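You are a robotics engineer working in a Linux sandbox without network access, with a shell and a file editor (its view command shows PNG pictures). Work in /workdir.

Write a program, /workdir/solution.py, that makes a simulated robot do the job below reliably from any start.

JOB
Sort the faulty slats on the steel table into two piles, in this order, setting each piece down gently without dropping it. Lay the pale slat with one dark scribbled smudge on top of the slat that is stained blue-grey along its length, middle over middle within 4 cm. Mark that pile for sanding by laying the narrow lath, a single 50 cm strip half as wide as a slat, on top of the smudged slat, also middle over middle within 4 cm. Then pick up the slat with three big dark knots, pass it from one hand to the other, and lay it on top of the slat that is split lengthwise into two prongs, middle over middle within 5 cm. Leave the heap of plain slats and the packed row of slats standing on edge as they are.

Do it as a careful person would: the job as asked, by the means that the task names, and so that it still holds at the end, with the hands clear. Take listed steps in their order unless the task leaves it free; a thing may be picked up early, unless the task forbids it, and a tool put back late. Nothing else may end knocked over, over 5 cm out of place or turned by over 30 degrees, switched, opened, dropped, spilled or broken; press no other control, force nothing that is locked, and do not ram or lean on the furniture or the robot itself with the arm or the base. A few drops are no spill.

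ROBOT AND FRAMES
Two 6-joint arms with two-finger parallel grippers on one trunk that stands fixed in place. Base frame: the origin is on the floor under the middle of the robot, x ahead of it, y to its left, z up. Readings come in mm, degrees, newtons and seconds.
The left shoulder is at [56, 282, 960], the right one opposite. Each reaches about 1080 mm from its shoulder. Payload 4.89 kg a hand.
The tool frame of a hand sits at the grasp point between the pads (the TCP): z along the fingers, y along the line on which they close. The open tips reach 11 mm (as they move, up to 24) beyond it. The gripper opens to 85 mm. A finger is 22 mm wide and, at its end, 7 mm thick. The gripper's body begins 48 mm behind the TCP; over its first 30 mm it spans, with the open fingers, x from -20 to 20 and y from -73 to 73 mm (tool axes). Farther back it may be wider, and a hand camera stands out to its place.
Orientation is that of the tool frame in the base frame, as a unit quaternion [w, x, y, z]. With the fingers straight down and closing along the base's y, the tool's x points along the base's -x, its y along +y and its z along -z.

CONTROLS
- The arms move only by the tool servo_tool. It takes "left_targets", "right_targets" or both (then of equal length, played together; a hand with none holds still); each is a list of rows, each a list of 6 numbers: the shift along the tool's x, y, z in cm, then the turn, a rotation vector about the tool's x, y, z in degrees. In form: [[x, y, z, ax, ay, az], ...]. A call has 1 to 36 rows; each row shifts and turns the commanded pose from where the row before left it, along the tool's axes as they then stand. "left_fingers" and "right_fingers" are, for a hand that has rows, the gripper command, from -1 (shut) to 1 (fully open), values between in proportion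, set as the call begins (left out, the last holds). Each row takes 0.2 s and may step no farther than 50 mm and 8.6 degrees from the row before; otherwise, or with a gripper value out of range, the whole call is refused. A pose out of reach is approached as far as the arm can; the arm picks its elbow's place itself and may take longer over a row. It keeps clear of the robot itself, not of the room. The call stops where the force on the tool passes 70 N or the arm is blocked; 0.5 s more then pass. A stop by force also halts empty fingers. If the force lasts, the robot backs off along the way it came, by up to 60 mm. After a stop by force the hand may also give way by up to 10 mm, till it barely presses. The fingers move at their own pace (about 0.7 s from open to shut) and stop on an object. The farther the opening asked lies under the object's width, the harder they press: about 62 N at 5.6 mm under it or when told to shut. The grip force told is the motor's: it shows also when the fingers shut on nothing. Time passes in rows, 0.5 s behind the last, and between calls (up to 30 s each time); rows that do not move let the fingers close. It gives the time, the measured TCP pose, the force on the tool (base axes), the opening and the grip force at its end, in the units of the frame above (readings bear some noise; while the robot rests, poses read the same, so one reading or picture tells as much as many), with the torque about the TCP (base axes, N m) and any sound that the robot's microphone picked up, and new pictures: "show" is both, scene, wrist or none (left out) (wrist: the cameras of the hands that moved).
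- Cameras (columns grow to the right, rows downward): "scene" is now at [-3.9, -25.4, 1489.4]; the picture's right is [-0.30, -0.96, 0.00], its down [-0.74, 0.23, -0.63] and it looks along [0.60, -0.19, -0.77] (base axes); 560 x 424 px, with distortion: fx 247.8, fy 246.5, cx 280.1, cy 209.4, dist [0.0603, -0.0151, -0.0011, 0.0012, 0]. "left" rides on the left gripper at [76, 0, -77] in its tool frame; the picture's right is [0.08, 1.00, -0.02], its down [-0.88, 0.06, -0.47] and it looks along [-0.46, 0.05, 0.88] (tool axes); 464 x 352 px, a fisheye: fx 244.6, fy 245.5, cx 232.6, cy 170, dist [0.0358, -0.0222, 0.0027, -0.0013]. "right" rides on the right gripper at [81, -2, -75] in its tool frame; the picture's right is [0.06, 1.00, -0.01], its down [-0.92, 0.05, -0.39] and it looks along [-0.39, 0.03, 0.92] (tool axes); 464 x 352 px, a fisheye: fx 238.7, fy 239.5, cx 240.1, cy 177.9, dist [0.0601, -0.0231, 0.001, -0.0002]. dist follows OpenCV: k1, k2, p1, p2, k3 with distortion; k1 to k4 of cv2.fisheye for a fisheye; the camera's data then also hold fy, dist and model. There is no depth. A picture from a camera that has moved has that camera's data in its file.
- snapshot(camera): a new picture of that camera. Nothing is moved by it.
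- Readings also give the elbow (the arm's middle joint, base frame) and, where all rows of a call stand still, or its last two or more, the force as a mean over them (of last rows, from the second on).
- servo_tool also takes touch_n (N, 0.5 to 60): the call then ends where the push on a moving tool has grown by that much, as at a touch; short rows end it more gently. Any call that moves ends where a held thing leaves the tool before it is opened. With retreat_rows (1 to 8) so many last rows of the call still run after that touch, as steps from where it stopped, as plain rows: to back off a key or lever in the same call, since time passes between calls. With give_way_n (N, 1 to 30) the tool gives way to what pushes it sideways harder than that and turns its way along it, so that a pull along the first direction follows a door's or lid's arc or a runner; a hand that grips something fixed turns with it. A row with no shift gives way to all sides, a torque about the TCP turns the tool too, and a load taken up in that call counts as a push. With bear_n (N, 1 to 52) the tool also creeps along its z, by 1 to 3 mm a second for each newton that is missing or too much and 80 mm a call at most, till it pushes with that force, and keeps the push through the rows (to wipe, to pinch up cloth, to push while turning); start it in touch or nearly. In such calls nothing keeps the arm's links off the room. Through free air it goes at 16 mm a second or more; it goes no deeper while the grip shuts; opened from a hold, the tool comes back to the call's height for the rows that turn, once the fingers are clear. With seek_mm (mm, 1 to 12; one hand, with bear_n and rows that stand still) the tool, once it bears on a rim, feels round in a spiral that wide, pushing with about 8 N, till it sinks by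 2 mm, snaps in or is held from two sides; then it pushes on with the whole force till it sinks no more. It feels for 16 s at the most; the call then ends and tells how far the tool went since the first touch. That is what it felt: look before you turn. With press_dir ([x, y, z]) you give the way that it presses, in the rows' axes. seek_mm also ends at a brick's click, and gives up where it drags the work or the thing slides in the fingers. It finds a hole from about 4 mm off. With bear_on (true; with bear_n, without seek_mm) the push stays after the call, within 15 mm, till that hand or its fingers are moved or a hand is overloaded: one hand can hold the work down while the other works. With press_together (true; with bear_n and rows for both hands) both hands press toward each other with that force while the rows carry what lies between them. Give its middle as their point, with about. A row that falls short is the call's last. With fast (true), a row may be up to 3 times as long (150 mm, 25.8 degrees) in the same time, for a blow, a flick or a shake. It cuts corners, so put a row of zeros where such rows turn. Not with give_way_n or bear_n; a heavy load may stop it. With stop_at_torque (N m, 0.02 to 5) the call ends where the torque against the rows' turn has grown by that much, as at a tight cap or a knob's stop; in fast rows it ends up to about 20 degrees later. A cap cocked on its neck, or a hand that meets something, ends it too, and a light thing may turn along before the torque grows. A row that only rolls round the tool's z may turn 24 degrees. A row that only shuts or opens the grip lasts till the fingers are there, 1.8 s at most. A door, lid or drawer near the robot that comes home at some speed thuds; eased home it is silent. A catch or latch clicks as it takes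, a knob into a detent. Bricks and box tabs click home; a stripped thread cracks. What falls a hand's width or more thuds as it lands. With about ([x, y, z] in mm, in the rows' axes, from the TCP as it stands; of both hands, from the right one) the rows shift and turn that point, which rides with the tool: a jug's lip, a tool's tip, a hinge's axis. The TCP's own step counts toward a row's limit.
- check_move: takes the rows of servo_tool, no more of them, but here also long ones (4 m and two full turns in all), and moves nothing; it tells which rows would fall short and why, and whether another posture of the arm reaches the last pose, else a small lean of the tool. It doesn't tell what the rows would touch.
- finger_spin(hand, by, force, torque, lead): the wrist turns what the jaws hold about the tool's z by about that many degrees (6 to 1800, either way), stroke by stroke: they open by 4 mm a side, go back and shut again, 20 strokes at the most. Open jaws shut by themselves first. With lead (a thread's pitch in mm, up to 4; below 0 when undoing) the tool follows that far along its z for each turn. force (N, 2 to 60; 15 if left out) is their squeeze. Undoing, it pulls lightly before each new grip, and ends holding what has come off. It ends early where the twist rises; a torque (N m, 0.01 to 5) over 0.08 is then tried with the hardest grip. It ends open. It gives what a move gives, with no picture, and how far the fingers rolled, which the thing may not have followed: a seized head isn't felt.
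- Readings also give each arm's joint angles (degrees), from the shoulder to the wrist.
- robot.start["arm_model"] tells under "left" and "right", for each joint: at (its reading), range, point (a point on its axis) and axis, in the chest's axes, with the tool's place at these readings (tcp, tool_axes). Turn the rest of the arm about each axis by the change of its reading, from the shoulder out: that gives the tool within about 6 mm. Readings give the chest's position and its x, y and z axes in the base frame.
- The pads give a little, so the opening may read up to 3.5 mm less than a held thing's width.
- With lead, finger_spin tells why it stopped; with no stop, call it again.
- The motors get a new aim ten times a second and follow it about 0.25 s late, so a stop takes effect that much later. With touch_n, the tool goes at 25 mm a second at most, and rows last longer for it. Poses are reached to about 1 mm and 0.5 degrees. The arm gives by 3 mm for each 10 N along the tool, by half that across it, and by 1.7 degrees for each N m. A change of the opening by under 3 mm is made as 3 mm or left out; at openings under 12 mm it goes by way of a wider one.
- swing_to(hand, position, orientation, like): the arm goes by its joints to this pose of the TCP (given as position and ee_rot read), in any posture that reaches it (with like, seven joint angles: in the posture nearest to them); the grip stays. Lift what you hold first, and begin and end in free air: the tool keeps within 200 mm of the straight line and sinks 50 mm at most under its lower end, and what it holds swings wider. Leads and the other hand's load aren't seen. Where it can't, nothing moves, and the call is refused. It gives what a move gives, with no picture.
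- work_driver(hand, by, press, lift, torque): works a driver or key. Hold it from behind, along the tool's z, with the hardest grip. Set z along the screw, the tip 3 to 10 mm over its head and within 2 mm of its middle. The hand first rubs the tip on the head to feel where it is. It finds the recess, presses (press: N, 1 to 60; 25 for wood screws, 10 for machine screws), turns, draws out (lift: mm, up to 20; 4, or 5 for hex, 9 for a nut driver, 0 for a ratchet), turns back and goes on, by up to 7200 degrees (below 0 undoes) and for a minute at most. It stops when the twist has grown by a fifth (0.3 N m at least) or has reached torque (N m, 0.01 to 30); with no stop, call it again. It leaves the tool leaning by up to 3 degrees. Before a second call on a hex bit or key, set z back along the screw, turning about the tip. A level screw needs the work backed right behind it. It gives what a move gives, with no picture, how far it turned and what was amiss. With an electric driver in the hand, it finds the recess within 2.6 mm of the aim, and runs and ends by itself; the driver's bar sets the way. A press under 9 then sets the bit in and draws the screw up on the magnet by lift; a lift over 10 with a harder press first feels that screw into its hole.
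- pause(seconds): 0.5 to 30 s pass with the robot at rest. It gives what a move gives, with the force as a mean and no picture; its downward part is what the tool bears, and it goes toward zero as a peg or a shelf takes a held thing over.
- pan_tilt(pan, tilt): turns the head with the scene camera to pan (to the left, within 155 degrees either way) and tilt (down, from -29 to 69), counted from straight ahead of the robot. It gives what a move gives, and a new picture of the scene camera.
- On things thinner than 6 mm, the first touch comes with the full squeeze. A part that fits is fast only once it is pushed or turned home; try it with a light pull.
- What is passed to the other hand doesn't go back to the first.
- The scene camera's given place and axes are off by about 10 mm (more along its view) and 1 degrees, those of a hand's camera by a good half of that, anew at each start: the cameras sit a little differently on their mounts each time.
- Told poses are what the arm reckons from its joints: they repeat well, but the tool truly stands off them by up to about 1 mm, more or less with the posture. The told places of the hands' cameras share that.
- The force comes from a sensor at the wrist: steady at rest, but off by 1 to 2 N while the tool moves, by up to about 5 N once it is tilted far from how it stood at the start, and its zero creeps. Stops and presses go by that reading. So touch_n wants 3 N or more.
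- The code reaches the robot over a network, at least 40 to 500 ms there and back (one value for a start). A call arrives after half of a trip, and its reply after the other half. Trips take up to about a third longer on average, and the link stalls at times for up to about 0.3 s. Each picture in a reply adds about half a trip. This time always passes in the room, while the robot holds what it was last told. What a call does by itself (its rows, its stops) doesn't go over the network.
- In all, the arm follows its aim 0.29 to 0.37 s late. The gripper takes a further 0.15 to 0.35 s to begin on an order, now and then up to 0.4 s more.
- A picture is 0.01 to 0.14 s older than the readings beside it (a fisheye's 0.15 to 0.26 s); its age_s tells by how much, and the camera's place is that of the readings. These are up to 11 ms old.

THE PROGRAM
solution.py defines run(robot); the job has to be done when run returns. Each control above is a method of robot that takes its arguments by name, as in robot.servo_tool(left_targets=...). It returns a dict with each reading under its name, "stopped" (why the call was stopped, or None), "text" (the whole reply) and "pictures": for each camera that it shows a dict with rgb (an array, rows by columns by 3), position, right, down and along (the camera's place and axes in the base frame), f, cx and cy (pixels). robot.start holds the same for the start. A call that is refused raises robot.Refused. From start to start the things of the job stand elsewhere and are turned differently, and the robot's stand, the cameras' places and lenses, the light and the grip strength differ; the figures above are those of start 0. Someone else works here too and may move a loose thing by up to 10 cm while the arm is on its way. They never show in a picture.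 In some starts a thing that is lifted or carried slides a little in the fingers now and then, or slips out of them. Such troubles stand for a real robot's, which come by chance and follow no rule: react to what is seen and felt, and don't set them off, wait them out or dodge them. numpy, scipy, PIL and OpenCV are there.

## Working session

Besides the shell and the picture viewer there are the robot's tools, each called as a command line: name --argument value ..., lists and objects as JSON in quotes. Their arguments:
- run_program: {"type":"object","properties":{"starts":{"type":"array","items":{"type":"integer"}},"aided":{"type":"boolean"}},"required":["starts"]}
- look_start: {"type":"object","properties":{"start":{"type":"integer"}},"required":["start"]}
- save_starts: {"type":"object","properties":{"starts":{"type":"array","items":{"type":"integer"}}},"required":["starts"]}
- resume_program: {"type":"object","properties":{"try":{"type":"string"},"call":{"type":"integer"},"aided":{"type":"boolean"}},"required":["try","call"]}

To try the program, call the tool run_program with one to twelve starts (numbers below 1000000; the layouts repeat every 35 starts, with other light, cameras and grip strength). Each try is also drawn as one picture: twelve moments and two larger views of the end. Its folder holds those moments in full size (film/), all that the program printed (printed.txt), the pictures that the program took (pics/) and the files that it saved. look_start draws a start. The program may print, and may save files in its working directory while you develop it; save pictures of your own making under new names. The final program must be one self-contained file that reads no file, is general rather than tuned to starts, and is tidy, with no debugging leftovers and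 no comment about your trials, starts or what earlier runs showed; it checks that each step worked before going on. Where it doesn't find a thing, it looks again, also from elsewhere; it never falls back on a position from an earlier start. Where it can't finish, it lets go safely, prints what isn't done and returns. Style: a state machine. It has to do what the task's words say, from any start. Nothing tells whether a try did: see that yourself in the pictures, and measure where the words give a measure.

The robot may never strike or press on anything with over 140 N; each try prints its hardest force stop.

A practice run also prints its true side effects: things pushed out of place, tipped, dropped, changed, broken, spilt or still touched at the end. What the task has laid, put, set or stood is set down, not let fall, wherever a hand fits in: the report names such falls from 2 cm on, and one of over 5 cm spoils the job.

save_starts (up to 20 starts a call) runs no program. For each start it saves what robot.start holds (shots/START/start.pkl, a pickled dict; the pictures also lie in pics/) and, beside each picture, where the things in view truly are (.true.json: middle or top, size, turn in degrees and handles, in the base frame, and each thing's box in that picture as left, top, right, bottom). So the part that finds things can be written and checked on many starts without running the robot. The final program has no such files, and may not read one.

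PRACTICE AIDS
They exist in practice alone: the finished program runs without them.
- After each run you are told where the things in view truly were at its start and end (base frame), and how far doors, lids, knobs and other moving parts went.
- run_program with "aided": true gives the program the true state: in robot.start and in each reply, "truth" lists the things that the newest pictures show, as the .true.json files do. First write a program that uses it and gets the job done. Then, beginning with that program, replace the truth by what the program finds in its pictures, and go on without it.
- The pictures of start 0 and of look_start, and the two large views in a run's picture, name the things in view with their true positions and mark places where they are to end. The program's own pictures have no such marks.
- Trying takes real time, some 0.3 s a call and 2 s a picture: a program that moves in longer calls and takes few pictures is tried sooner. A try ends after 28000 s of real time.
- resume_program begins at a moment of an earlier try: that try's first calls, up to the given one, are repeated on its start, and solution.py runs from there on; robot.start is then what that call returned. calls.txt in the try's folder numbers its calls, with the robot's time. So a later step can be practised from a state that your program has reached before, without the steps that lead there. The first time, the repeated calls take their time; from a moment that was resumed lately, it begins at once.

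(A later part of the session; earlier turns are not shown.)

```bash
cd /workdir; ls; ls dev runs; wc -l dev/p*.py; cat dev/p1_geom.py dev/p2_vision.py
```

```text
dev
pics
runs
shots
solution.py
start0
dev:
a.png
aided.py
b.png
cam.py
chk.py
common.py
m1.py
m2.py
mont.py
p1_geom.py
p2_vision.py
p3_ctrl.py
p4_log.py
t1.py
t2.py
t3.py
v1.py
v2.py

runs:
002_start0
003_start0
004_start1
004_start10
004_start11
004_start12
004_start2
004_start3
004_start4
004_start5
004_start6
004_start7
004_start8
004_start9
005_start13
005_start15
  114 dev/p1_geom.py
  292 dev/p2_vision.py
  398 dev/p3_ctrl.py
   43 dev/p4_log.py
  847 total
"""Sort the faulty slats on the steel table into two piles.

The hand cameras find the slats and tell them apart by their faults, heights
are felt by touch, and a state machine (Sorter) checks each step before it
goes on. Lengths are in mm and angles in degrees, in the robot's base frame.
"""
from dataclasses import dataclass, replace
from enum import Enum, auto
from itertools import combinations, product

import cv2
import numpy as np
from scipy import ndimage
from scipy.spatial.transform import Rotation

UP = np.array([0.0, 0.0, 1.0])
HANDS = ("left", "right")
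SIDE = {"left": 1, "right": -1}
OTHER = {"left": "right", "right": "left"}
WIDE_OPEN = 85.0

# Usual length, width and thickness; the pictures give the true ones.
SLAT_SIZE = (420.0, 57.0, 20.0)
LATH_SIZE = (500.0, 28.0, 19.0)


# ------------------------------------------------------------------ geometry

def heading(yaw):
    """The level unit vector that points along this yaw."""
    return np.array([np.cos(np.radians(yaw)), np.sin(np.radians(yaw)), 0.0])


def fold(angle):
    """The angle of a line, brought into -90 to 90 degrees."""
    return (angle + 90.0) % 180.0 - 90.0


def at_height(point, z):
    return np.array([point[0], point[1], z])


def tool_axes(yaw, pitch):
    """Fingers down and closing across yaw, their tips leaning ahead by pitch."""
    turn = Rotation.from_euler("ZY", [yaw, -pitch], degrees=True).as_matrix()
    return turn @ np.diag([-1.0, 1.0, -1.0])


def finger_reach(opening):
    """How far the tips, which swing on links, stand beyond the TCP."""
    link = 57.0
    return np.sqrt(link ** 2 - (opening / 2 - 5.3) ** 2) - 32.2


def tip_depth(opening, pitch):
    """How far the lowest corner of the fingers lies under the TCP."""
    lean = np.radians(pitch)
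    return finger_reach(opening) * np.cos(lean) + 11.0 * abs(np.sin(lean))


def gripper_parts(opening):
    """Corners of convex parts that enclose the gripper, in the tool's frame."""
    inner, tip = opening / 2, finger_reach(opening)
    pad = [(12, inner, tip), (12, inner + 9, tip), (12, inner, tip - 42), (12, inner + 16, tip - 42)]
    link = [(16, inner + 4, tip - 42), (16, inner + 32, tip - 42), (20, 74, -78), (20, 10, -78)]
    parts = [[(a * x, side * y, z) for x, y, z in part for a in (-1, 1)]
             for part in (pad, link) for side in (-1, 1)]
    parts.append(list(product((-30, 30), (-30, 30), (-66, -78))))
    return [np.array(part, float) for part in parts]


@dataclass(frozen=True)
class Slat:
    """A level slat; x, y and top give the middle of its upper face."""
    x: float
    y: float
    top: float
    yaw: float
    length: float
    width: float
    thick: float

    @property
    def middle(self):
        return np.array([self.x, self.y, self.top])

    def point(self, along, across=0.0, up=0.0):
        """Base-frame points for places given in the slat's own frame."""
        local = np.stack(np.broadcast_arrays(along, across, up), axis=-1)
        return self.middle + local @ np.array([heading(self.yaw), heading(self.yaw + 90), UP])

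    def local(self, points):
        """Along and across coordinates of base-frame points."""
        offset = points - self.middle
        return offset @ heading(self.yaw), offset @ heading(self.yaw + 90)

    def shifted(self, along=0.0, across=0.0, turn=0.0):
        x, y, _ = self.point(along, across)
        return replace(self, x=x, y=y, yaw=fold(self.yaw + turn))

    def corners(self, margin=0.0):
        a, b = self.length / 2 + margin, self.width / 2 + margin
        return np.array([self.point(*p) for p in product((-a, a), (-b, b), (0, -self.thick))])

    def distance(self, points):
        """Level distance of points from the slat's outline, below 0 inside it."""
        along, across = self.local(points)
        return np.maximum(abs(along) - self.length / 2, abs(across) - self.width / 2)

    def gap(self, other):
        """Level distance between the two middles."""
        return float(np.hypot(self.x - other.x, self.y - other.y))


# -------------------------------------------------------------------- vision

class View:
    """A hand camera's picture, to be sampled at points of the base frame."""

    def __init__(self, picture, position, axes, opening, mount_error):
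        self.picture = picture
        self.position, self.axes, self.opening = position, axes, opening
        self.eye = np.asarray(picture["position"], float) + axes @ mount_error
        self.frame = np.array([picture["right"], picture["down"], picture["along"]], float)
        rgb = np.asarray(picture["rgb"], np.float32)
        self.colour = np.log(cv2.GaussianBlur(rgb, (0, 0), 0.7) + 12)
        rows, columns = np.indices(rgb.shape[:2])
        off_axis = np.hypot(columns - picture["cx"], rows - picture["cy"]) / picture["f"]
        self.clear = (off_axis < 1.02).astype(np.uint8)
        for part in gripper_parts(opening):
            self.hide(position + part @ axes.T, border=7)

    def project(self, points):
        """Pixels of base-frame points in the fisheye picture."""
        camera = self.picture
        x, y, z = np.moveaxis((points - self.eye) @ self.frame.T, -1, 0)
        radius = np.hypot(x, y) + 1e-9
        angle = np.minimum(np.arctan2(radius, z), 1.4)
        scale = angle * np.polyval([*camera["dist"][3::-1], 1.0], angle ** 2) / radius
        pixels = [camera["cx"] + camera["f"] * x * scale, camera["cy"] + camera["fy"] * y * scale]
        return np.stack(pixels, axis=-1).astype(np.float32)

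    def hide(self, corners, border=1):
        """Ignore the part of the picture that a convex body covers."""
        share = np.linspace(0, 1, 24)[:, None]
        for a, b, c in combinations(corners, 3):
            rim = np.vstack([a + (b - a) * share, b + (c - b) * share, c + (a - c) * share])
            outline = [self.project(rim).round().astype(np.int32)]
            cv2.fillPoly(self.clear, outline, 0)
            cv2.polylines(self.clear, outline, True, 0, 2 * border)

    def sample(self, points):
        """Log colours on a grid of points, and which of them are in sight."""
        pixels = self.project(points)
        colour = cv2.remap(self.colour, pixels, None, cv2.INTER_LINEAR, borderMode=cv2.BORDER_REPLICATE)
        return colour, cv2.remap(self.clear, pixels, None, cv2.INTER_NEAREST) > 0

    def strip(self, slat, along, across):
        """The picture laid out in the plane of a slat's upper face."""
        return self.sample(slat.point(along[:, None], across[None, :]))

    def outline(self, slat, side, across=0.0):
        """Where a long side meets the background in such a strip, side face included."""
        edge = across + side * slat.width / 2
        beyond = np.maximum(side * (slat.local(self.eye)[1] - edge), 0.0)
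        return edge + side * beyond * slat.thick / (self.eye[2] - slat.top + slat.thick)


def mount_error(views):
    """How far a camera sits off its told place, judged by the dark fingertips.

    The views are of one hand, all with the same opening. Returns tool axes.
    """
    first = views[0]
    inner, tip = first.opening / 2, finger_reach(first.opening)
    edges = [((-11, inner, tip - 30), (-11, inner, tip - 2), (0, -0.7, 0)),
             ((-9, inner, tip), (9, inner, tip), (0, -0.5, 0.5)),
             ((11, inner + 1, tip), (11, inner + 6, tip), (0.5, 0, 0.5))]
    mirrors = np.array([(1, 1, 1), (1, -1, 1)])
    rim = np.vstack([np.linspace(a, b, 8) * m for a, b, _ in edges for m in mirrors])
    outward = np.vstack([np.tile(out * m, (8, 1)) for _, _, out in edges for m in mirrors])
    brightness = np.mean([view.colour.mean(axis=2) for view in views], axis=0)

    def seen_at(points):
        pixels = first.project(first.position + points @ first.axes.T)
        return cv2.remap(brightness, pixels, None, cv2.INTER_LINEAR, borderMode=cv2.BORDER_REPLICATE)

    error = np.zeros(3)
    for steps in (np.arange(-15, 16.0), np.linspace(-1.5, 1.5, 13)):
        trials = error + np.array(list(product(steps, steps, 1.7 * steps))) @ first.frame @ first.axes
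        points = rim - trials[:, None]
        contrast = seen_at(points + outward) - seen_at(points - outward)
        error = trials[contrast.mean(axis=1).argmax()]
    return error


def warmth(colour):
    """Red over blue: low on steel, middling on blue stain, high on wood."""
    return colour[..., 0] - colour[..., 2]


def rise(values, seen, reach, axis):
    """The change of values over twice reach samples, and where it is in sight."""
    change = np.roll(values, -reach, axis) - np.roll(values, reach, axis)
    return change, ndimage.minimum_filter1d(seen, 2 * reach + 1, axis, mode="constant")


def support(change, seen, full):
    """Votes for an edge: 1 where it shows, below 0 where it lacks, 0 if hidden."""
    return np.where(seen, np.clip(2 * change / full - 0.7, -0.7, 1.0), 0.0).astype(np.float32)


def side_votes(step, seen):
    """Votes for a slat's side, which is warmer than steel and paler than the floor."""
    contrast = np.maximum(warmth(step), 0.4 * step[..., 0])
    return 0.75 * support(contrast, seen, 0.12) + 0.25 * support(contrast, seen, 0.8)


def stereo_height(pairs):
    """The height at which the edges between wood and steel agree in pairs of views."""
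    heights = np.arange(620.0, 940.0, 3.0)
    agreement = np.zeros(len(heights))
    along, across = np.arange(40.0, 400.0, 6.0), np.arange(-160.0, 160.0, 2.0)
    for (i, height), pair in product(enumerate(heights), pairs):
        x, y, _ = (pair[0].eye + pair[1].eye) / 2
        slopes = []
        for view in pair:
            colour, seen = view.strip(Slat(x, y, height, 0.0, *SLAT_SIZE), along, across)
            slopes.append(np.multiply(*rise(warmth(colour), seen, 2, 1)))
        agreement[i] += np.sum(slopes[0] * slopes[1])
    return heights[agreement.argmax()]


def search(view, guess, along_range, across_range, turns, least=150.0):
    """Places round a guess where the outline of such a slat shows, best first.

    Returns (score, slat) pairs; the score is about the length of outline seen.
    """
    du, dv = 4.0, 2.0
    half = int(round(guess.length / 2 / du))
    rows = half + int(along_range / du) + 3
    columns = int((across_range + guess.width / 2 + 30) / dv)
    along, across = np.arange(-rows, rows + 1) * du, np.arange(-columns, columns + 1) * dv
    middles_u = np.flatnonzero(abs(along) <= along_range)
    middles_v = np.flatnonzero(abs(across) <= across_range)
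    scores = np.zeros((len(turns), len(middles_u), len(middles_v)), np.float32)
    for score, turn in zip(scores, turns):
        frame = replace(guess, yaw=guess.yaw + turn)
        colour, seen = view.strip(frame, along, across)
        sides, sides_seen = rise(ndimage.uniform_filter1d(colour, 3, 0), seen, 2, 1)
        ends, ends_seen = rise(colour[..., 0], seen, 2, 0)
        for side in (-1, 1):
            votes = side_votes(-side * sides, sides_seen)
            line = ndimage.uniform_filter1d(votes, 2 * half + 1, 0) * guess.length
            column = np.round(view.outline(frame, side, across[middles_v]) / dv).astype(int) + columns
            score += line[np.ix_(middles_u, np.clip(column, 0, 2 * columns))]
            votes = support(-side * ends, ends_seen, 0.3)
            line = ndimage.uniform_filter1d(votes, int(guess.width / dv), 1) * guess.width
            score += line[np.ix_(middles_u + side * half, middles_v)]
    peaks = np.argwhere((scores == ndimage.maximum_filter(scores, (5, 15, 7))) & (scores > least))
    found = []
    for t, u, v in sorted(peaks, key=lambda peak: -scores[tuple(peak)]):
        slat = replace(guess, yaw=guess.yaw + turns[t]).shifted(along[middles_u[u]], across[middles_v[v]])
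        if all(other.distance(slat.middle) > 0 for _, other in found):
            found.append((float(scores[t, u, v]), slat))
    return found


def fit_edge(view, slat, side):
    """Slope and offset of one long edge against where it is expected, or None."""
    along = np.arange(-slat.length / 2 + 10, slat.length / 2 - 10, 4.0)
    offsets = np.arange(-11.0, 11.1, 0.5)
    colour, seen = view.strip(slat, along, view.outline(slat, side) + offsets)
    slope = -side * ndimage.gaussian_filter(warmth(colour), (1, 3), order=(0, 1), mode="nearest")
    seen = seen[:, 10:-10].all(axis=1)
    good = seen & (slope.max(axis=1) > 0.006) & (slope.sum(axis=1) > 0.08)
    if good.sum() < 20:
        return None
    u, v = along[good], offsets[slope.argmax(axis=1)][good]
    miss = v - np.median(v)
    for _ in range(8):
        line = np.polyfit(u, v, 1, w=1 / np.hypot(1.0, miss))
        miss = v - np.polyval(line, u)
    return line if (abs(miss) < 2.5).sum() >= max(20, 0.3 * seen.sum()) else None


def fit_sides(view, slat):
    """The slat fitted to those long edges that show against the steel, or None."""
    lines = [line for line in (fit_edge(view, slat, side) for side in (-1, 1)) if line is not None]
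    if not lines:
        return None
    slope, offset = np.mean(lines, axis=0)
    return slat.shifted(0.0, offset, np.degrees(slope))


def side_profile(view, slat, along):
    """How well both long edges show at each place along the slat."""
    votes = []
    for side in (-1, 1):
        colour, seen = view.strip(slat, along, view.outline(slat, side) - side * np.arange(-6.0, 7.0))
        step = colour[:, 8:].mean(axis=1) - colour[:, :5].mean(axis=1)
        votes.append(side_votes(step, seen.all(axis=1)))
    return (np.min(votes, axis=0) + np.mean(votes, axis=0)) / 2


def fit_ends(view, slat):
    """The slat moved along itself to where its ends show."""
    reach = int(slat.length / 2) + 120
    along = np.arange(-reach, reach + 1.0)
    sides = np.cumsum(side_profile(view, slat, along))
    colour, seen = view.strip(slat, along, np.linspace(-0.35, 0.35, 9) * slat.width)
    step, seen = rise(colour, seen, 5, 0)
    near, far = ((seen * np.tanh(2 * np.maximum(s * step[..., 0], s * warmth(step)))).mean(axis=1)
                 for s in (1, -1))
    stretch = (along[None, :] - along[:, None]) / slat.length - 1
    score = (sides + 90 * far)[None, :] - (sides - 90 * near)[:, None] - 10 * (stretch / 0.05) ** 2
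    first, last = np.unravel_index(score.argmax(), score.shape)
    return replace(slat.shifted((along[first] + along[last]) / 2), length=along[last] - along[first])


def woodiness(view, slat, along, across):
    """A strip that is near 0 on steel and near 1 on bare wood, and what is in sight."""
    around, seen = view.strip(slat, np.arange(-150.0, 200.0, 5.0), np.arange(-200.0, 200.0, 4.0))
    cold, warm = np.percentile(warmth(around[seen] if seen.any() else around), (8, 92))
    colour, seen = view.strip(slat, along, across)
    return (warmth(colour) - cold) / max(warm - cold, 0.1), seen


def count_knots(tint):
    """Big, roundish, dark red spots on a face sampled at 2 mm by 1 mm."""
    spots, _ = ndimage.label(ndimage.binary_opening(tint[..., 1] < -0.27, np.ones((4, 8))))
    count = 0
    for label, (rows, columns) in enumerate(ndimage.find_objects(spots), 1):
        length, width = 2 * (rows.stop - rows.start), columns.stop - columns.start
        count += length < min(70, 3 * width) and warmth(tint[spots == label]).mean() > 0.02
    return count


def identify(view, slat):
    """Which of the job's pieces this is, going by its upper face; else None."""
    along = np.arange(-slat.length / 2 + 12, slat.length / 2 - 12, 2.0)
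    across = np.arange(-slat.width / 2 + 6, slat.width / 2 - 5.9)
    face, seen = view.strip(slat, along, across)
    rows = seen.all(axis=1)
    if rows.mean() < 0.4:
        return None
    face, along = face[rows], along[rows]
    wood = np.median(woodiness(view, slat, along, across)[0], axis=0)
    if slat.width < 0.75 * SLAT_SIZE[1]:
        beside = np.array([view.outline(slat, side) + 9 * side for side in (-1, 1)])
        alone = np.percentile(woodiness(view, slat, along, beside)[0], 25, axis=0).max() < 0.45
        return "lath" if alone and np.median(wood) > 0.6 else None
    if np.percentile(wood, 20) > 0.18 and np.percentile(wood, 70) < 0.65:
        return "blue"
    if np.percentile(wood, 20) < 0.6:
        return None
    tint = face - ndimage.median_filter(np.percentile(face, 80, axis=1), (31, 1))[:, None]
    if count_knots(tint) >= 2:
        return "knotty"
    lines = ndimage.median_filter(tint[..., 1], (25, 1))
    crack = (np.minimum(lines[:, :-14], lines[:, 14:]) - lines[:, 7:-7]).max(axis=1)
    if np.percentile(crack, 65) > 0.11:
        return "split"
    patches = ndimage.uniform_filter(tint, (25, 16, 1))[:, 10:-10].reshape(-1, 3)
    darkest = patches[patches[:, 1].argmin()]
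    return "smudged" if darkest[1] < -0.12 and warmth(darkest) < -0.2 * darkest[1] else None


def spot(view, guess, along_range, across_range, turn_range):
    """The job's pieces that show round a guess, as (kind, score, slat), best first."""
    turns = np.arange(-turn_range, turn_range + 0.1, 1.5)
    found = []
    for score, slat in search(view, guess, along_range, across_range, turns)[:12]:
        slat = fit_sides(view, slat)
        if slat:
            slat = fit_ends(view, slat)
            found.append((identify(view, slat), score, slat))
    return [entry for entry in found if entry[0]]


def top_by_parallax(sightings):
    """The true height of a slat seen by one camera from several places, or None.

    The sightings are (view, slat) pairs, all fitted at one assumed height.
    """
    tops = []
    for (view_a, a), (view_b, b) in combinations(sightings, 2):
        baseline = a.local(view_a.eye)[1] - a.local(view_b.eye)[1]
        parallax = a.local(b.middle)[1]
        if abs(baseline) > 50 and abs(parallax) < 0.3 * abs(baseline):
            tops.append(a.top + (view_a.eye[2] - a.top) * parallax / (baseline + parallax))
    return float(np.median(tops)) if tops else None


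def free_width(view, slat, side, along, table):
    """How far from the slat's axis the bare steel reaches on one side."""
    across = np.arange(slat.width / 2 + 8, 140.0)
    stretch = along + np.arange(-30.0, 31.0, 3.0)
    wood, seen = woodiness(view, replace(slat, top=table), stretch, side * across)
    steel = np.median(wood, axis=0) < 0.3
    if not steel[:20].any():
        return slat.width / 2
    taken = ~steel & seen.all(axis=0) & (across > across[steel.argmax()])
    return across[taken.argmax()] if taken.any() else across[-1]
```

```bash
cd /workdir; cat dev/p3_ctrl.py dev/p4_log.py dev/common.py dev/mont.py
```

```text
# -------------------------------------------------------------------- motion

class Trouble(Exception):
    """A step went wrong; the hands have to be emptied and the table looked at."""


def in_reach(hand, position, axes):
    """Whether the arm gets there with its elbow still a little bent."""
    shoulder = np.array([60.0, 420.0 * SIDE[hand], 960.0])
    x, y, z = position - 242.0 * axes[:, 2] - shoulder
    out = np.sqrt(max(x * x + y * y - 127.0 ** 2, 1.0))
    plane = np.degrees(np.arctan2(y, x) + SIDE[hand] * np.arctan2(127.0, out))
    lean = np.arctan2(axes[:, 2] @ heading(plane), -axes[2, 2])
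    return np.hypot(out - 100.0 * np.cos(lean), z - 100.0 * np.sin(lean)) < 798.0


class Arms:
    """The robot's calls, put in terms of poses in the base frame."""

    def __init__(self, robot):
        self.robot = robot
        self.reading = robot.start
        self.mount_error = {hand: np.zeros(3) for hand in HANDS}

    def pose(self, hand):
        w, x, y, z = self.reading[f"{hand}_ee_rot"]
        return np.array(self.reading[f"{hand}_position"], float), Rotation.from_quat([x, y, z, w]).as_matrix()

    def opening(self, hand):
        return self.reading[f"{hand}_grip_width"]

    def servo(self, goals, step=40.0, turn=7.0, opening=None, rest=0, **options):
        """Go straight to {hand: (position, axes)}; gives the reason of a stop, if any."""
        ways = {}
        for hand, (position, axes) in goals.items():
            here, facing = self.pose(hand)
            ways[hand] = (facing.T @ (position - here), Rotation.from_matrix(facing.T @ axes).as_rotvec(degrees=True))
        count = max(max(np.linalg.norm(shift) / step, np.linalg.norm(spin) / turn) for shift, spin in ways.values())
        count = int(np.clip(np.ceil(count), 1, 36 - rest))
        for hand, (shift, spin) in ways.items():
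            turned = Rotation.from_rotvec(np.outer(np.arange(count) / count, spin), degrees=True)
            rows = np.hstack([turned.inv().apply(shift / 10), np.tile(spin, (count, 1))]) / count
            options[f"{hand}_targets"] = rows.tolist() + [[0.0] * 6] * rest
            if opening is not None:
                options[f"{hand}_fingers"] = float(np.clip(2 * opening / WIDE_OPEN - 1, -1, 1))
        self.reading = self.robot.servo_tool(**options)
        return self.reading["stopped"]

    def move(self, goals, **options):
        """A move that nothing should stop."""
        reason = self.servo(goals, **options)
        if reason:
            raise Trouble(reason)

    def shift(self, hand, offset, **options):
        position, axes = self.pose(hand)
        self.move({hand: (position + offset, axes)}, **options)

    def feel(self, hand, position, axes, force=5.0, step=4.0):
        """Creep toward a pose; tells whether something was touched on the way."""
        return self.servo({hand: (position, axes)}, step=step, touch_n=force) is not None

    def grip(self, hand, opening):
        """Drive the fingers to an opening and give the one that they reach."""
        self.servo({hand: self.pose(hand)}, opening=opening, rest=4)
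        return self.opening(hand)

    def look(self, hand):
        picture = self.robot.snapshot(camera=hand)["pictures"][hand]
        return View(picture, *self.pose(hand), self.opening(hand), self.mount_error[hand])


# ------------------------------------------------------------- state machine

@dataclass(frozen=True)
class Step:
    """Lay one piece on another. The setback keeps its far end off the heap behind."""
    piece: str
    base: str
    tolerance: float
    setback: float
    passed: bool = False


STEPS = (Step("smudged", "blue", tolerance=40.0, setback=18.0),
         Step("lath", "smudged", tolerance=40.0, setback=21.0),
         Step("knotty", "split", tolerance=50.0, setback=14.0, passed=True))
SIZES = {"blue": SLAT_SIZE, "smudged": SLAT_SIZE, "split": SLAT_SIZE, "knotty": SLAT_SIZE, "lath": LATH_SIZE}

TRAVEL_HEIGHT = 1080.0  # of an empty hand
SWEEPS = (((660, 330), (660, 220), (660, 110)),  # the left hand's viewpoints
          ((640, 400), (700, 280), (700, 160), (660, 30)))
SWEEP_SPACING = 300.0   # the right hand keeps this far to the right
TIP_MARGIN = 3.0        # of the fingertips above the underside of what they hold
PASS_OFFSET = 48.0      # of each hand from the middle of a slat that is passed
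PASS_PITCH = 20
PASS_CLEARANCE = 110.0  # of that slat over the table
MAX_SETBACKS = 10


@dataclass(frozen=True)
class Grip:
    """How a hand holds a slat: its TCP is back from the middle and above the underside."""
    hand: str
    pitch: float
    back: float
    above: float
    width: float

    def pose(self, slat, lift=0.0):
        """The tool's pose with the slat at this place."""
        return slat.point(-self.back, 0.0, self.above - slat.thick + lift), tool_axes(slat.yaw, self.pitch)


def plan_grip(hands, places, back, least_pitch=0):
    """The most upright grip with which one of the hands reaches all the places."""
    width = places[0].width
    for pitch, hand in product(range(least_pitch, 46, 5), hands):
        grip = Grip(hand, pitch, back, tip_depth(width, pitch) + TIP_MARGIN, width)
        if all(in_reach(hand, *grip.pose(place, lift=100.0)) for place in places):
            return grip
    raise Trouble("the place is out of reach")


class State(Enum):
    SURVEY = auto()
    LOCATE = auto()
    APPROACH = auto()
    GRASP = auto()
    HAND_OVER = auto()
    CARRY = auto()
    SET_DOWN = auto()
    VERIFY = auto()
    RECOVER = auto()
    DONE = auto()
    FAILED = auto()


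class Sorter:
    """Each state is the method of its name, which returns the next state."""

    def __init__(self, robot):
        self.robot = robot
        self.arms = Arms(robot)
        self.todo = list(STEPS)
        self.slats = {}
        self.table = None
        self.target = None
        self.grip = None
        self.holding = False
        self.passed = False
        self.setbacks = 0

    @property
    def step(self):
        return self.todo[0]

    def run(self):
        state = State.SURVEY
        while state not in (State.DONE, State.FAILED):
            try:
                state = getattr(self, state.name.lower())()
            except (Trouble, self.robot.Refused) as trouble:
                print(f"{state.name}: {trouble}")
                self.setbacks += 1
                state = State.RECOVER if self.setbacks <= MAX_SETBACKS + 1 else State.FAILED
        for step in self.todo:
            print(f"Not done: {step.piece} on {step.base}.")

    # Helpers

    def park(self, *hands):
        for hand in hands:
            home = np.array([560.0, 420.0 * SIDE[hand], TRAVEL_HEIGHT])
            position, axes = self.arms.pose(hand)
            if position[2] < self.table + 190:
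                self.arms.move({hand: (at_height(position, self.table + 200), axes)})
            if np.linalg.norm(position - home) > 10:
                self.arms.move({hand: (home, tool_axes(0, 0))})

    def view_of(self, hand, slat, aside=0.0):
        """A picture from above a slat's near end, with all of it between the fingers."""
        self.park(OTHER[hand])
        position, axes = self.arms.pose(hand)
        if position[2] < self.table + 150:
            self.arms.move({hand: (at_height(position, self.table + 160), axes)}, step=25)
        for back in range(165, 400, 20):
            pose = slat.point(-back, aside, 240.0), tool_axes(slat.yaw, (back - 200) / 8)
            if in_reach(hand, *pose):
                break
        self.arms.move({hand: pose}, opening=WIDE_OPEN, rest=2)
        return self.arms.look(hand)

    def measure(self, hand, kind):
        """Find a piece anew, following it if it was moved; gives the last view."""
        for aside in (0, 0, 40, -40):
            known = self.slats[kind]
            view = self.view_of(hand, known, aside)
            found = [slat for name, _, slat in spot(view, known, 120, 130, 30) if name == kind]
            if found:
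                self.slats[kind] = found[0]
                if found[0].gap(known) < 25:
                    return view
        raise Trouble(f"the {kind} piece isn't where it was")

    def check_hold(self):
        if abs(self.arms.opening(self.grip.hand) - self.grip.width) > 6:
            self.holding = False
            raise Trouble(f"the {self.step.piece} piece has left the fingers")

    def carry_to(self, place, lift=0.0):
        self.arms.move({self.grip.hand: self.grip.pose(place, lift)}, step=20, rest=1)
        self.check_hold()

    def let_go(self):
        self.arms.grip(self.grip.hand, self.grip.width + 10)
        self.holding = False
        self.arms.shift(self.grip.hand, 70 * UP, step=15)

    # States

    def survey(self):
        """Sweep both cameras over the table and find all five pieces."""
        arms = self.arms
        arms.move({hand: (at_height(arms.pose(hand)[0], TRAVEL_HEIGHT), arms.pose(hand)[1]) for hand in HANDS})
        views = {hand: [] for hand in HANDS}
        wanted = {kind for step in self.todo for kind in (step.piece, step.base)}
        for sweep, turn_range in zip(SWEEPS, (24, 90)):
            for x, y in sweep:
                arms.move({"left": (np.array([x, y, TRAVEL_HEIGHT]), tool_axes(0, -4)),
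                           "right": (np.array([x, y - SWEEP_SPACING, TRAVEL_HEIGHT]), tool_axes(0, -4))},
                          opening=WIDE_OPEN, rest=2)
                for hand in HANDS:
                    views[hand].append(arms.look(hand))
            if self.table is None:
                for hand in HANDS:
                    arms.mount_error[hand] = mount_error(views[hand])
                    for view in views[hand]:
                        view.eye += view.axes @ arms.mount_error[hand]
                self.table = stereo_height([pair for hand in HANDS for pair in zip(views[hand], views[hand][1:])]) - 5
            sightings = {}
            for view, size in product(views["left"] + views["right"], (SLAT_SIZE, LATH_SIZE)):
                guess = Slat(view.position[0] + 180, view.position[1], self.table + size[2], 0.0, *size)
                for kind, score, slat in spot(view, guess, 150, 170, turn_range):
                    sightings.setdefault(kind, []).append((score, view, slat))
            if wanted <= set(sightings):
                break
        else:
            raise Trouble(f"not found: {', '.join(wanted - set(sightings))}")
        rises = {}
        for kind in wanted:
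            best = max(sightings[kind], key=lambda entry: entry[0])[2]
            top = top_by_parallax([(view, slat) for _, view, slat in sightings[kind] if slat.gap(best) < 50])
            rises[kind] = 0.0 if top is None else top - best.top
            self.slats[kind] = best
        common = np.median(list(rises.values()))
        self.table += common
        for kind in wanted:
            self.slats[kind] = replace(self.slats[kind], top=self.slats[kind].top + common)
        return State.LOCATE

    def locate(self):
        """Measure the base and the piece, and plan the grip and the place."""
        step = self.step
        if step.passed:
            hand = "right"
        else:
            hand = plan_grip(HANDS, [self.slats[step.piece], self.slats[step.base]], 0.0).hand
        view = self.measure(hand, step.base)
        base = self.slats[step.base]
        room = free_width(view, base, 1, -20.0, self.table)
        aside = -np.clip(78 - room, 0, 12) if step.base == "blue" else 0.0
        self.measure(hand, step.piece)
        piece = self.slats[step.piece]
        place = base.shifted(-step.setback, aside)
        self.target = replace(piece, x=place.x, y=place.y, yaw=place.yaw, top=base.top + piece.thick)
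        if not step.passed:
            self.grip = plan_grip([hand], [piece, self.target], 0.0)
        elif self.passed:
            self.grip = plan_grip(["left"], [piece, self.target], PASS_OFFSET)
        else:
            self.grip = plan_grip(["right"], [piece], PASS_OFFSET, PASS_PITCH)
        return State.APPROACH

    def approach(self):
        """Hover over the piece and line the fingers up with it from close by."""
        grip, piece = self.grip, self.slats[self.step.piece]
        self.park(OTHER[grip.hand])
        self.arms.move({grip.hand: grip.pose(piece, 110)}, opening=grip.width + 13)
        self.arms.move({grip.hand: grip.pose(piece, 45)}, step=25, rest=2)
        view = self.arms.look(grip.hand)
        found = search(view, piece, 0, 16, np.arange(-4.5, 4.6, 1.5))
        close = fit_sides(view, found[0][1]) if found else None
        if not close or close.gap(piece) > 9 or abs(fold(close.yaw - piece.yaw)) > 2.5:
            raise Trouble(f"the {self.step.piece} piece was moved")
        self.slats[self.step.piece] = close
        return State.GRASP

    def grasp(self):
        """Feel down to the table beside the piece, close on it and lift it."""
        arms, grip, piece = self.arms, self.grip, self.slats[self.step.piece]
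        hand, underside = grip.hand, piece.top - piece.thick
        position, axes = grip.pose(piece)
        depth = tip_depth(arms.opening(hand), grip.pitch)
        arms.move({hand: (at_height(position, piece.top + depth + 12), axes)}, step=15)
        if arms.feel(hand, at_height(position, underside + depth - 10), axes):
            felt = arms.pose(hand)[0][2] - depth - underside
            if felt > 10:
                raise Trouble("the fingers met something above the table")
            self.table += felt
            self.slats = {kind: replace(slat, top=slat.top + felt) for kind, slat in self.slats.items()}
            self.target = replace(self.target, top=self.target.top + felt)
            piece = self.slats[self.step.piece]
        arms.move({hand: grip.pose(piece)})
        width = arms.grip(hand, 0.0)
        if abs(width - grip.width) > 7:
            raise Trouble(f"the fingers closed to {width:.0f} mm")
        self.grip, self.holding = replace(grip, width=width), True
        arms.shift(hand, 25 * UP, step=8)
        self.check_hold()
        self.arms.look(hand)
        return State.HAND_OVER if self.step.passed and not self.passed else State.CARRY

    def hand_over(self):
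        """Turn the slat crosswise, so that the hands face each other, and pass it."""
        arms, giver, piece = self.arms, self.grip, self.slats[self.step.piece]
        top = self.table + PASS_CLEARANCE + piece.thick
        self.carry_to(replace(piece, top=top))
        offered = replace(self.target.shifted(-95), top=top, yaw=90.0, width=giver.width)
        taken = replace(offered, yaw=-90.0)
        taker = plan_grip(["left"], [taken, self.target], PASS_OFFSET, PASS_PITCH)
        self.carry_to(offered)
        self.arms.look(giver.hand)
        position, axes = taker.pose(taken)
        arms.move({taker.hand: (position + [0, 60, 90], axes)}, opening=WIDE_OPEN)
        arms.move({taker.hand: (position + 40 * UP, axes)}, step=25)
        self.check_hold()
        if arms.feel(taker.hand, position, axes, force=6.0, step=5.0):
            raise Trouble("the taking hand bumped into the slat")
        if abs(arms.grip(taker.hand, 0.0) - giver.width) > 4:
            raise Trouble("the taking hand missed the slat")
        arms.grip(giver.hand, WIDE_OPEN)
        self.grip, self.passed = taker, True
        arms.shift(giver.hand, np.array([0, -30, 80]), step=20)
        self.park(giver.hand)
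        self.check_hold()
        self.carry_to(replace(self.target, top=top))
        return State.SET_DOWN

    def carry(self):
        """Bring the piece over its place, low over the table."""
        piece = self.slats[self.step.piece]
        top = self.target.top + 25
        self.carry_to(replace(piece.shifted(-10), top=top))
        self.carry_to(replace(self.target, top=top))
        return State.SET_DOWN

    def set_down(self):
        """Lower the piece till it bears on its base, and only then let go."""
        grip = self.grip
        self.carry_to(self.target, 14)
        self.arms.look(grip.hand)
        if not self.arms.feel(grip.hand, *grip.pose(self.target, -11), force=6.0, step=2.0):
            raise Trouble("the base isn't under the piece")
        self.check_hold()
        self.let_go()
        self.slats[self.step.piece] = self.target
        return State.VERIFY

    def verify(self):
        """See from above that the piece lies on its base, middle over middle."""
        step = self.step
        hand = "right" if step.passed else self.grip.hand
        if step.piece == "lath":
            self.view_of(hand, self.target)
        else:
            self.measure(hand, step.piece)
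        gap = self.slats[step.piece].gap(self.slats[step.base])
        print(f"{step.piece} on {step.base}: {gap:.0f} mm")
        self.todo.pop(0)
        if self.todo:
            return State.LOCATE
        self.park(*HANDS)
        return State.DONE

    def recover(self):
        """Set down what is held, clear the table and start with a fresh look."""
        if self.holding and abs(self.arms.opening(self.grip.hand) - self.grip.width) < 6:
            position, axes = self.arms.pose(self.grip.hand)
            self.arms.feel(self.grip.hand, at_height(position, self.table), axes)
            self.let_go()
        self.holding = False
        self.park(*HANDS)
        return State.SURVEY if self.setbacks <= MAX_SETBACKS else State.FAILED


def run(robot):
    Sorter(robot).run()


# ---- development harness (not part of the final program)
import pickle as _pk
_run = run
class _Tap:
    def __init__(s, robot):
        s.robot = robot; s.start = robot.start; s.Refused = robot.Refused; s.log = []; s.f = open('trace.txt', 'w'); s.last = robot.start; s.state = ''; s.n = 0; s.truth = {}
    def note(s, r):
        for t in r.get('truth', []):
            if t['name'] in ('grubby slat', 'blue-stained slat', 'narrow lath', 'slat with big knots', 'split slat'): s.truth[t['name']] = t
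    def servo_tool(s, **k):
        r = s.robot.servo_tool(**k); s.last = r; s.n += 1; s.note(r)
        extra = [l[:110] for l in r['text'].split('\n') if not l.startswith(('left_', 'right_', 'chest', 'head', 'time', 'left joints', 'right joints')) and 'mean' not in l]
        for h in HANDS:
            if h + '_targets' in k:
                print(s.n, r['time'], s.state, h[0], len(k[h + '_targets']), r[h + '_position'], 'F', r[h + '_force'], 'T', r[h + '_wrist_torque'], 'w', r[h + '_grip_width'], r[h + '_grip_force'], *extra, file=s.f, flush=True)
        return r
    def snapshot(s, camera):
        r = s.robot.snapshot(camera=camera); s.n += 1; s.note(r)
        j = s.job
        s.log.append((f'{s.n} {s.state} {j.todo[0].piece if j.todo else ""}', {**{k: v for k, v in s.last.items() if k != 'truth'}, 'pictures': r['pictures']},
                      dict(slats={k: vars(v) for k, v in j.slats.items()}, table=j.table, target=j.target and vars(j.target), grip=j.grip and vars(j.grip), err=dict(j.arms.mount_error), truth=dict(s.truth))))
        return r
    def __getattr__(s, name):
        s.n += 1
        return getattr(s.robot, name)
def _hook(tap, job): pass
def run(robot):
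    tap = _Tap(robot); job = tap.job = Sorter(tap)
    for st in State:
        name = st.name.lower()
        if hasattr(job, name):
            def wrap(f=getattr(job, name), name=name):
                tap.state = name
                print('--', name, 'table', job.table and round(job.table, 1), {k: [round(float(x), 1) for x in (v.x, v.y, v.top, v.yaw, v.length)] for k, v in job.slats.items()} if name in ('locate', 'approach') else '', job.grip if name == 'approach' else '', file=tap.f, flush=True)
                return f()
            setattr(job, name, wrap)
    _hook(tap, job)
    try:
        job.run()
    finally:
        _pk.dump(tap.log, open('log.pkl', 'wb'))
import pickle, glob, sys, time
exec(open('/workdir/dev/p1_geom.py').read()); exec(open('/workdir/dev/p2_vision.py').read())
def mkview(r,h,err=np.zeros(3)):
    q=r[h+'_ee_rot']; R=Rotation.from_quat([q[1],q[2],q[3],q[0]]).as_matrix()
    return View(r['pictures'][h],np.array(r[h+'_position'],float),R,r[h+'_grip_width'],err)
def true(t):
    sz=LATH_SIZE if t['size'][1]<40 else SLAT_SIZE
    return Slat(t['centre'][0],t['centre'][1],t['centre'][2]+t['size'][2]/2,fold(t['yaw']),*sz)
def draw(v,slats,txt=''):
    im=v.picture['rgb'][:,:,::-1].copy()
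    im[v.clear==0]=(im[v.clear==0]*0.6+[0,0,90]).astype(np.uint8)
    for s in slats:
        t=np.linspace(-1,1,30); a,b=s.length/2,s.width/2
        P=np.vstack([s.point(t*a,b),s.point(a,-t*b),s.point(-t*a,-b),s.point(-a,t*b)])
        cv2.polylines(im,[(v.project(P)*8).astype(np.int32)],True,(0,255,0),1,cv2.LINE_AA,3)
    cv2.putText(im,txt,(5,20),0,0.55,(0,255,255))
    return im
def sheet(ims,n=4,f='dev/a.png'):
    while len(ims)%n: ims.append(ims[0]*0)
    cv2.imwrite('/workdir/'+f,np.vstack([np.hstack(ims[i*n:i*n+n]) for i in range(len(ims)//n)]))
def logs(pat='runs/00[34]_*'):
    for d in sorted(glob.glob('/workdir/'+pat)):
        yield d.split('/')[-1],pickle.load(open(d+'/log.pkl','rb'))

def calib(log):
    return {h:mount_error([mkview(r,h) for t,r,_ in log if t=='sweep']) for h in HANDS}
import pickle, cv2, numpy as np, sys, re
log=pickle.load(open(sys.argv[1]+'/log.pkl','rb'))
ims=[]
for i,(t,r,tr) in enumerate(log):
    if not re.search(sys.argv[2],t): continue
    for c,p in r['pictures'].items():
        im=cv2.resize(p['rgb'][:,:,::-1],(464,352)); cv2.putText(im,f'{i} {t} {c}',(5,20),0,0.6,(0,255,255)); ims.append(im)
ims=ims[:16]
while len(ims)%4: ims.append(ims[0]*0)
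cv2.imwrite('dev/a.png',np.vstack([np.hstack(ims[i*4:i*4+4]) for i in range(len(ims)//4)]))
```

```bash
cd /workdir; ls runs/005_start13; cat runs/005_start13/trace.txt | cut -c1-230 | tail -50; cat runs/005_start13/*.txt | grep -i -A12 "truly" | head -50
```

```text
calls.txt
film
film.png
log.pkl
pics
printed.txt
solution.py
trace.txt
42 58.7 grasp l 2 [791.9, 119.0, 853.3] F [0.2, 0.0, 0.4] T [0.02, 0.02, 0.02] w 41.3 0.1
43 61.8 grasp l 11 [792.0, 118.8, 812.8] F [0.0, -0.3, 0.5] T [0.05, -0.01, 0.02] w 41.3 0.2
44 62.8 grasp l 1 [791.9, 119.0, 827.9] F [0.0, 0.2, -0.4] T [-0.02, 0.0, -0.01] w 41.3 0.0
45 65.2 grasp l 5 [791.9, 119.0, 828.0] F [0.4, 0.2, 0.1] T [-0.01, 0.03, -0.01] w 28.0 32.3
46 66.8 grasp l 4 [791.7, 119.0, 852.4] F [0.1, 0.0, -1.4] T [0.01, 0.0, -0.01] w 28.0 31.7
-- carry table 800.1  
48 68.8 carry l 4 [781.7, 117.4, 892.0] F [0.2, 0.0, -1.5] T [0.01, 0.04, 0.01] w 28.0 32.1
49 71.6 carry l 10 [749.4, 289.0, 890.8] F [0.1, -0.3, -1.0] T [0.05, 0.01, 0.01] w 28.0 32.0
-- set_down table 800.1  
50 72.8 set_down l 2 [748.5, 288.3, 881.4] F [0.1, 0.1, -0.7] T [0.0, 0.01, 0.02] w 28.0 31.8
52 76.3 set_down l 13 [749.1, 288.5, 865.2] F [0.6, 0.4, 0.6] T [-0.05, 0.22, 0.0] w 28.0 31.7 stopped in row 12 (left hand): the force on the tool changed by as much as was asked; the commanded pose now l
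53 78.3 set_down l 5 [749.1, 288.4, 865.1] F [-0.1, 0.4, 0.2] T [-0.05, -0.02, 0.02] w 38.4 0.1
54 80.1 set_down l 5 [748.5, 288.9, 935.3] F [0.1, 0.4, -0.6] T [-0.04, 0.01, -0.01] w 38.4 0.0
-- verify table 800.1  
55 81.2 verify l 1 [748.2, 289.2, 959.7] F [0.1, 0.1, -0.5] T [-0.02, 0.01, -0.01] w 38.4 0.0
56 83.6 verify l 8 [584.6, 274.8, 1098.5] F [0.0, 0.5, 0.0] T [-0.06, 0.01, 0.02] w 85.1 0.2
-- locate table 800.1 {'split': [811.8, 39.6, 820.1, 7.6, 416.0], 'lath': [749.0, 288.4, 859.1, 5.1, 485.0], 'smudged': [769.9, 290.3, 840.1, 5.1, 409.0], 'blue': [791.8, 302.5, 820.1, 5.5, 404.0], 'knotty': [825.8, -59.2, 820.1, 
58 85.5 locate l 4 [559.5, 419.5, 1080.0] F [0.1, 0.0, -0.2] T [0.03, -0.01, 0.0] w 85.1 0.1
59 89.2 locate r 14 [648.4, 17.9, 1059.8] F [-0.3, -1.2, 0.3] T [0.19, -0.04, -0.02] w 85.1 0.2
61 91.4 locate r 5 [662.2, -84.0, 1059.6] F [-0.2, 0.3, 0.4] T [-0.03, -0.01, 0.0] w 85.1 0.1
-- approach table 800.1 {'split': [801.9, 42.3, 820.1, 7.8, 403.0], 'lath': [749.0, 288.4, 859.1, 5.1, 485.0], 'smudged': [769.9, 290.3, 840.1, 5.1, 409.0], 'blue': [791.8, 302.5, 820.1, 5.5, 404.0], 'knotty': [821.0, -60.9, 820.1
63 93.7 approach r 5 [773.6, -67.5, 935.8] F [-0.4, -0.2, 0.0] T [0.0, -0.08, -0.01] w 70.4 0.0
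64 95.5 approach r 5 [774.1, -68.7, 870.4] F [-0.4, -0.7, -0.5] T [0.07, -0.1, 0.02] w 70.1 0.0
-- grasp table 800.1  
66 97.1 grasp r 2 [773.5, -68.0, 850.9] F [-0.4, -0.6, -0.4] T [0.06, -0.09, 0.01] w 70.4 0.1
67 100.2 grasp r 11 [773.9, -68.0, 809.7] F [-0.4, -0.6, -0.8] T [0.06, -0.11, 0.01] w 70.1 0.2
68 101.2 grasp r 1 [773.7, -67.9, 825.2] F [-0.5, -0.7, -0.9] T [0.08, -0.13, 0.0] w 70.4 0.0
69 103.6 grasp r 5 [773.5, -68.1, 825.5] F [-0.6, 0.1, -0.7] T [-0.07, -0.2, 0.05] w 56.0 31.7
70 105.2 grasp r 4 [773.1, -68.3, 849.8] F [-0.6, -0.6, -3.9] T [0.05, 0.01, 0.0] w 56.0 31.7
-- hand_over table 800.1  
72 107.6 hand_over r 6 [773.3, -67.9, 936.3] F [-0.5, 0.0, -3.9] T [-0.03, 0.03, -0.03] w 56.0 31.7
73 111.0 hand_over r 13 [693.7, -20.2, 935.6] F [0.8, 0.0, -2.6] T [-0.12, 0.07, 0.02] w 56.0 31.7
75 115.0 hand_over l 14 [693.9, 135.0, 1026.9] F [0.3, 0.7, -0.5] T [-0.11, 0.06, 0.05] w 85.1 0.1
76 116.6 hand_over l 4 [694.1, 75.8, 975.9] F [0.6, 0.8, -0.5] T [-0.12, 0.1, 0.04] w 85.1 0.0
77 119.3 hand_over l 9 [694.5, 76.1, 935.8] F [0.4, 0.5, 0.0] T [-0.05, 0.05, 0.05] w 85.1 0.1
78 121.7 hand_over l 5 [694.9, 76.2, 935.8] F [1.4, 0.6, 0.2] T [-0.1, 0.3, 0.03] w 56.0 31.8
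79 124.1 hand_over r 5 [694.0, -20.1, 935.9] F [0.1, -0.1, 0.2] T [0.04, -0.03, -0.01] w 85.1 0.1
80 126.0 hand_over r 5 [693.9, -50.8, 1015.9] F [-0.4, 0.6, -0.5] T [-0.02, -0.09, -0.05] w 85.1 0.1
81 129.6 hand_over r 14 [559.3, -418.9, 1080.8] F [-0.5, 0.3, 0.0] T [-0.05, -0.05, -0.01] w 85.1 0.1
82 133.4 hand_over l 15 [740.2, 33.9, 935.9] F [-1.0, -1.6, -0.1] T [0.2, -0.06, 0.08] w 56.0 31.3
-- set_down table 800.1  
83 136.2 set_down l 5 [740.5, 33.4, 860.5] F [-0.8, -1.2, 0.1] T [0.16, -0.02, 0.08] w 56.0 31.9
85 139.1 set_down l 13 [740.5, 33.2, 848.7] F [-0.8, -2.3, 1.3] T [0.27, -0.1, 0.06] w 56.0 31.5 stopped in row 10 (left hand): the force on the tool changed by as much as was asked; the commanded pose now l
86 142.2 set_down l 5 [740.6, 33.5, 847.6] F [-0.9, -1.4, 0.3] T [0.18, -0.12, 0.08] w 66.4 0.1
87 144.1 set_down l 5 [740.3, 33.4, 917.5] F [-0.6, -1.3, -0.3] T [0.18, -0.1, 0.08] w 66.4 0.0
-- verify table 800.1  
88 145.6 verify l 3 [739.4, 33.5, 1000.1] F [-0.8, -1.4, -0.1] T [0.19, -0.13, 0.08] w 66.4 0.0
89 148.6 verify l 11 [557.3, 418.6, 1079.4] F [-0.1, -0.3, -0.1] T [0.06, -0.02, 0.01] w 66.4 0.1
90 152.5 verify r 14 [624.4, 17.7, 1079.4] F [-0.4, 0.2, 0.8] T [0.0, -0.05, 0.01] w 85.1 0.1
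92 156.2 verify r 12 [558.8, -419.6, 1081.0] F [-0.5, 0.5, 0.2] T [-0.07, -0.05, 0.0] w 85.1 0.1
```

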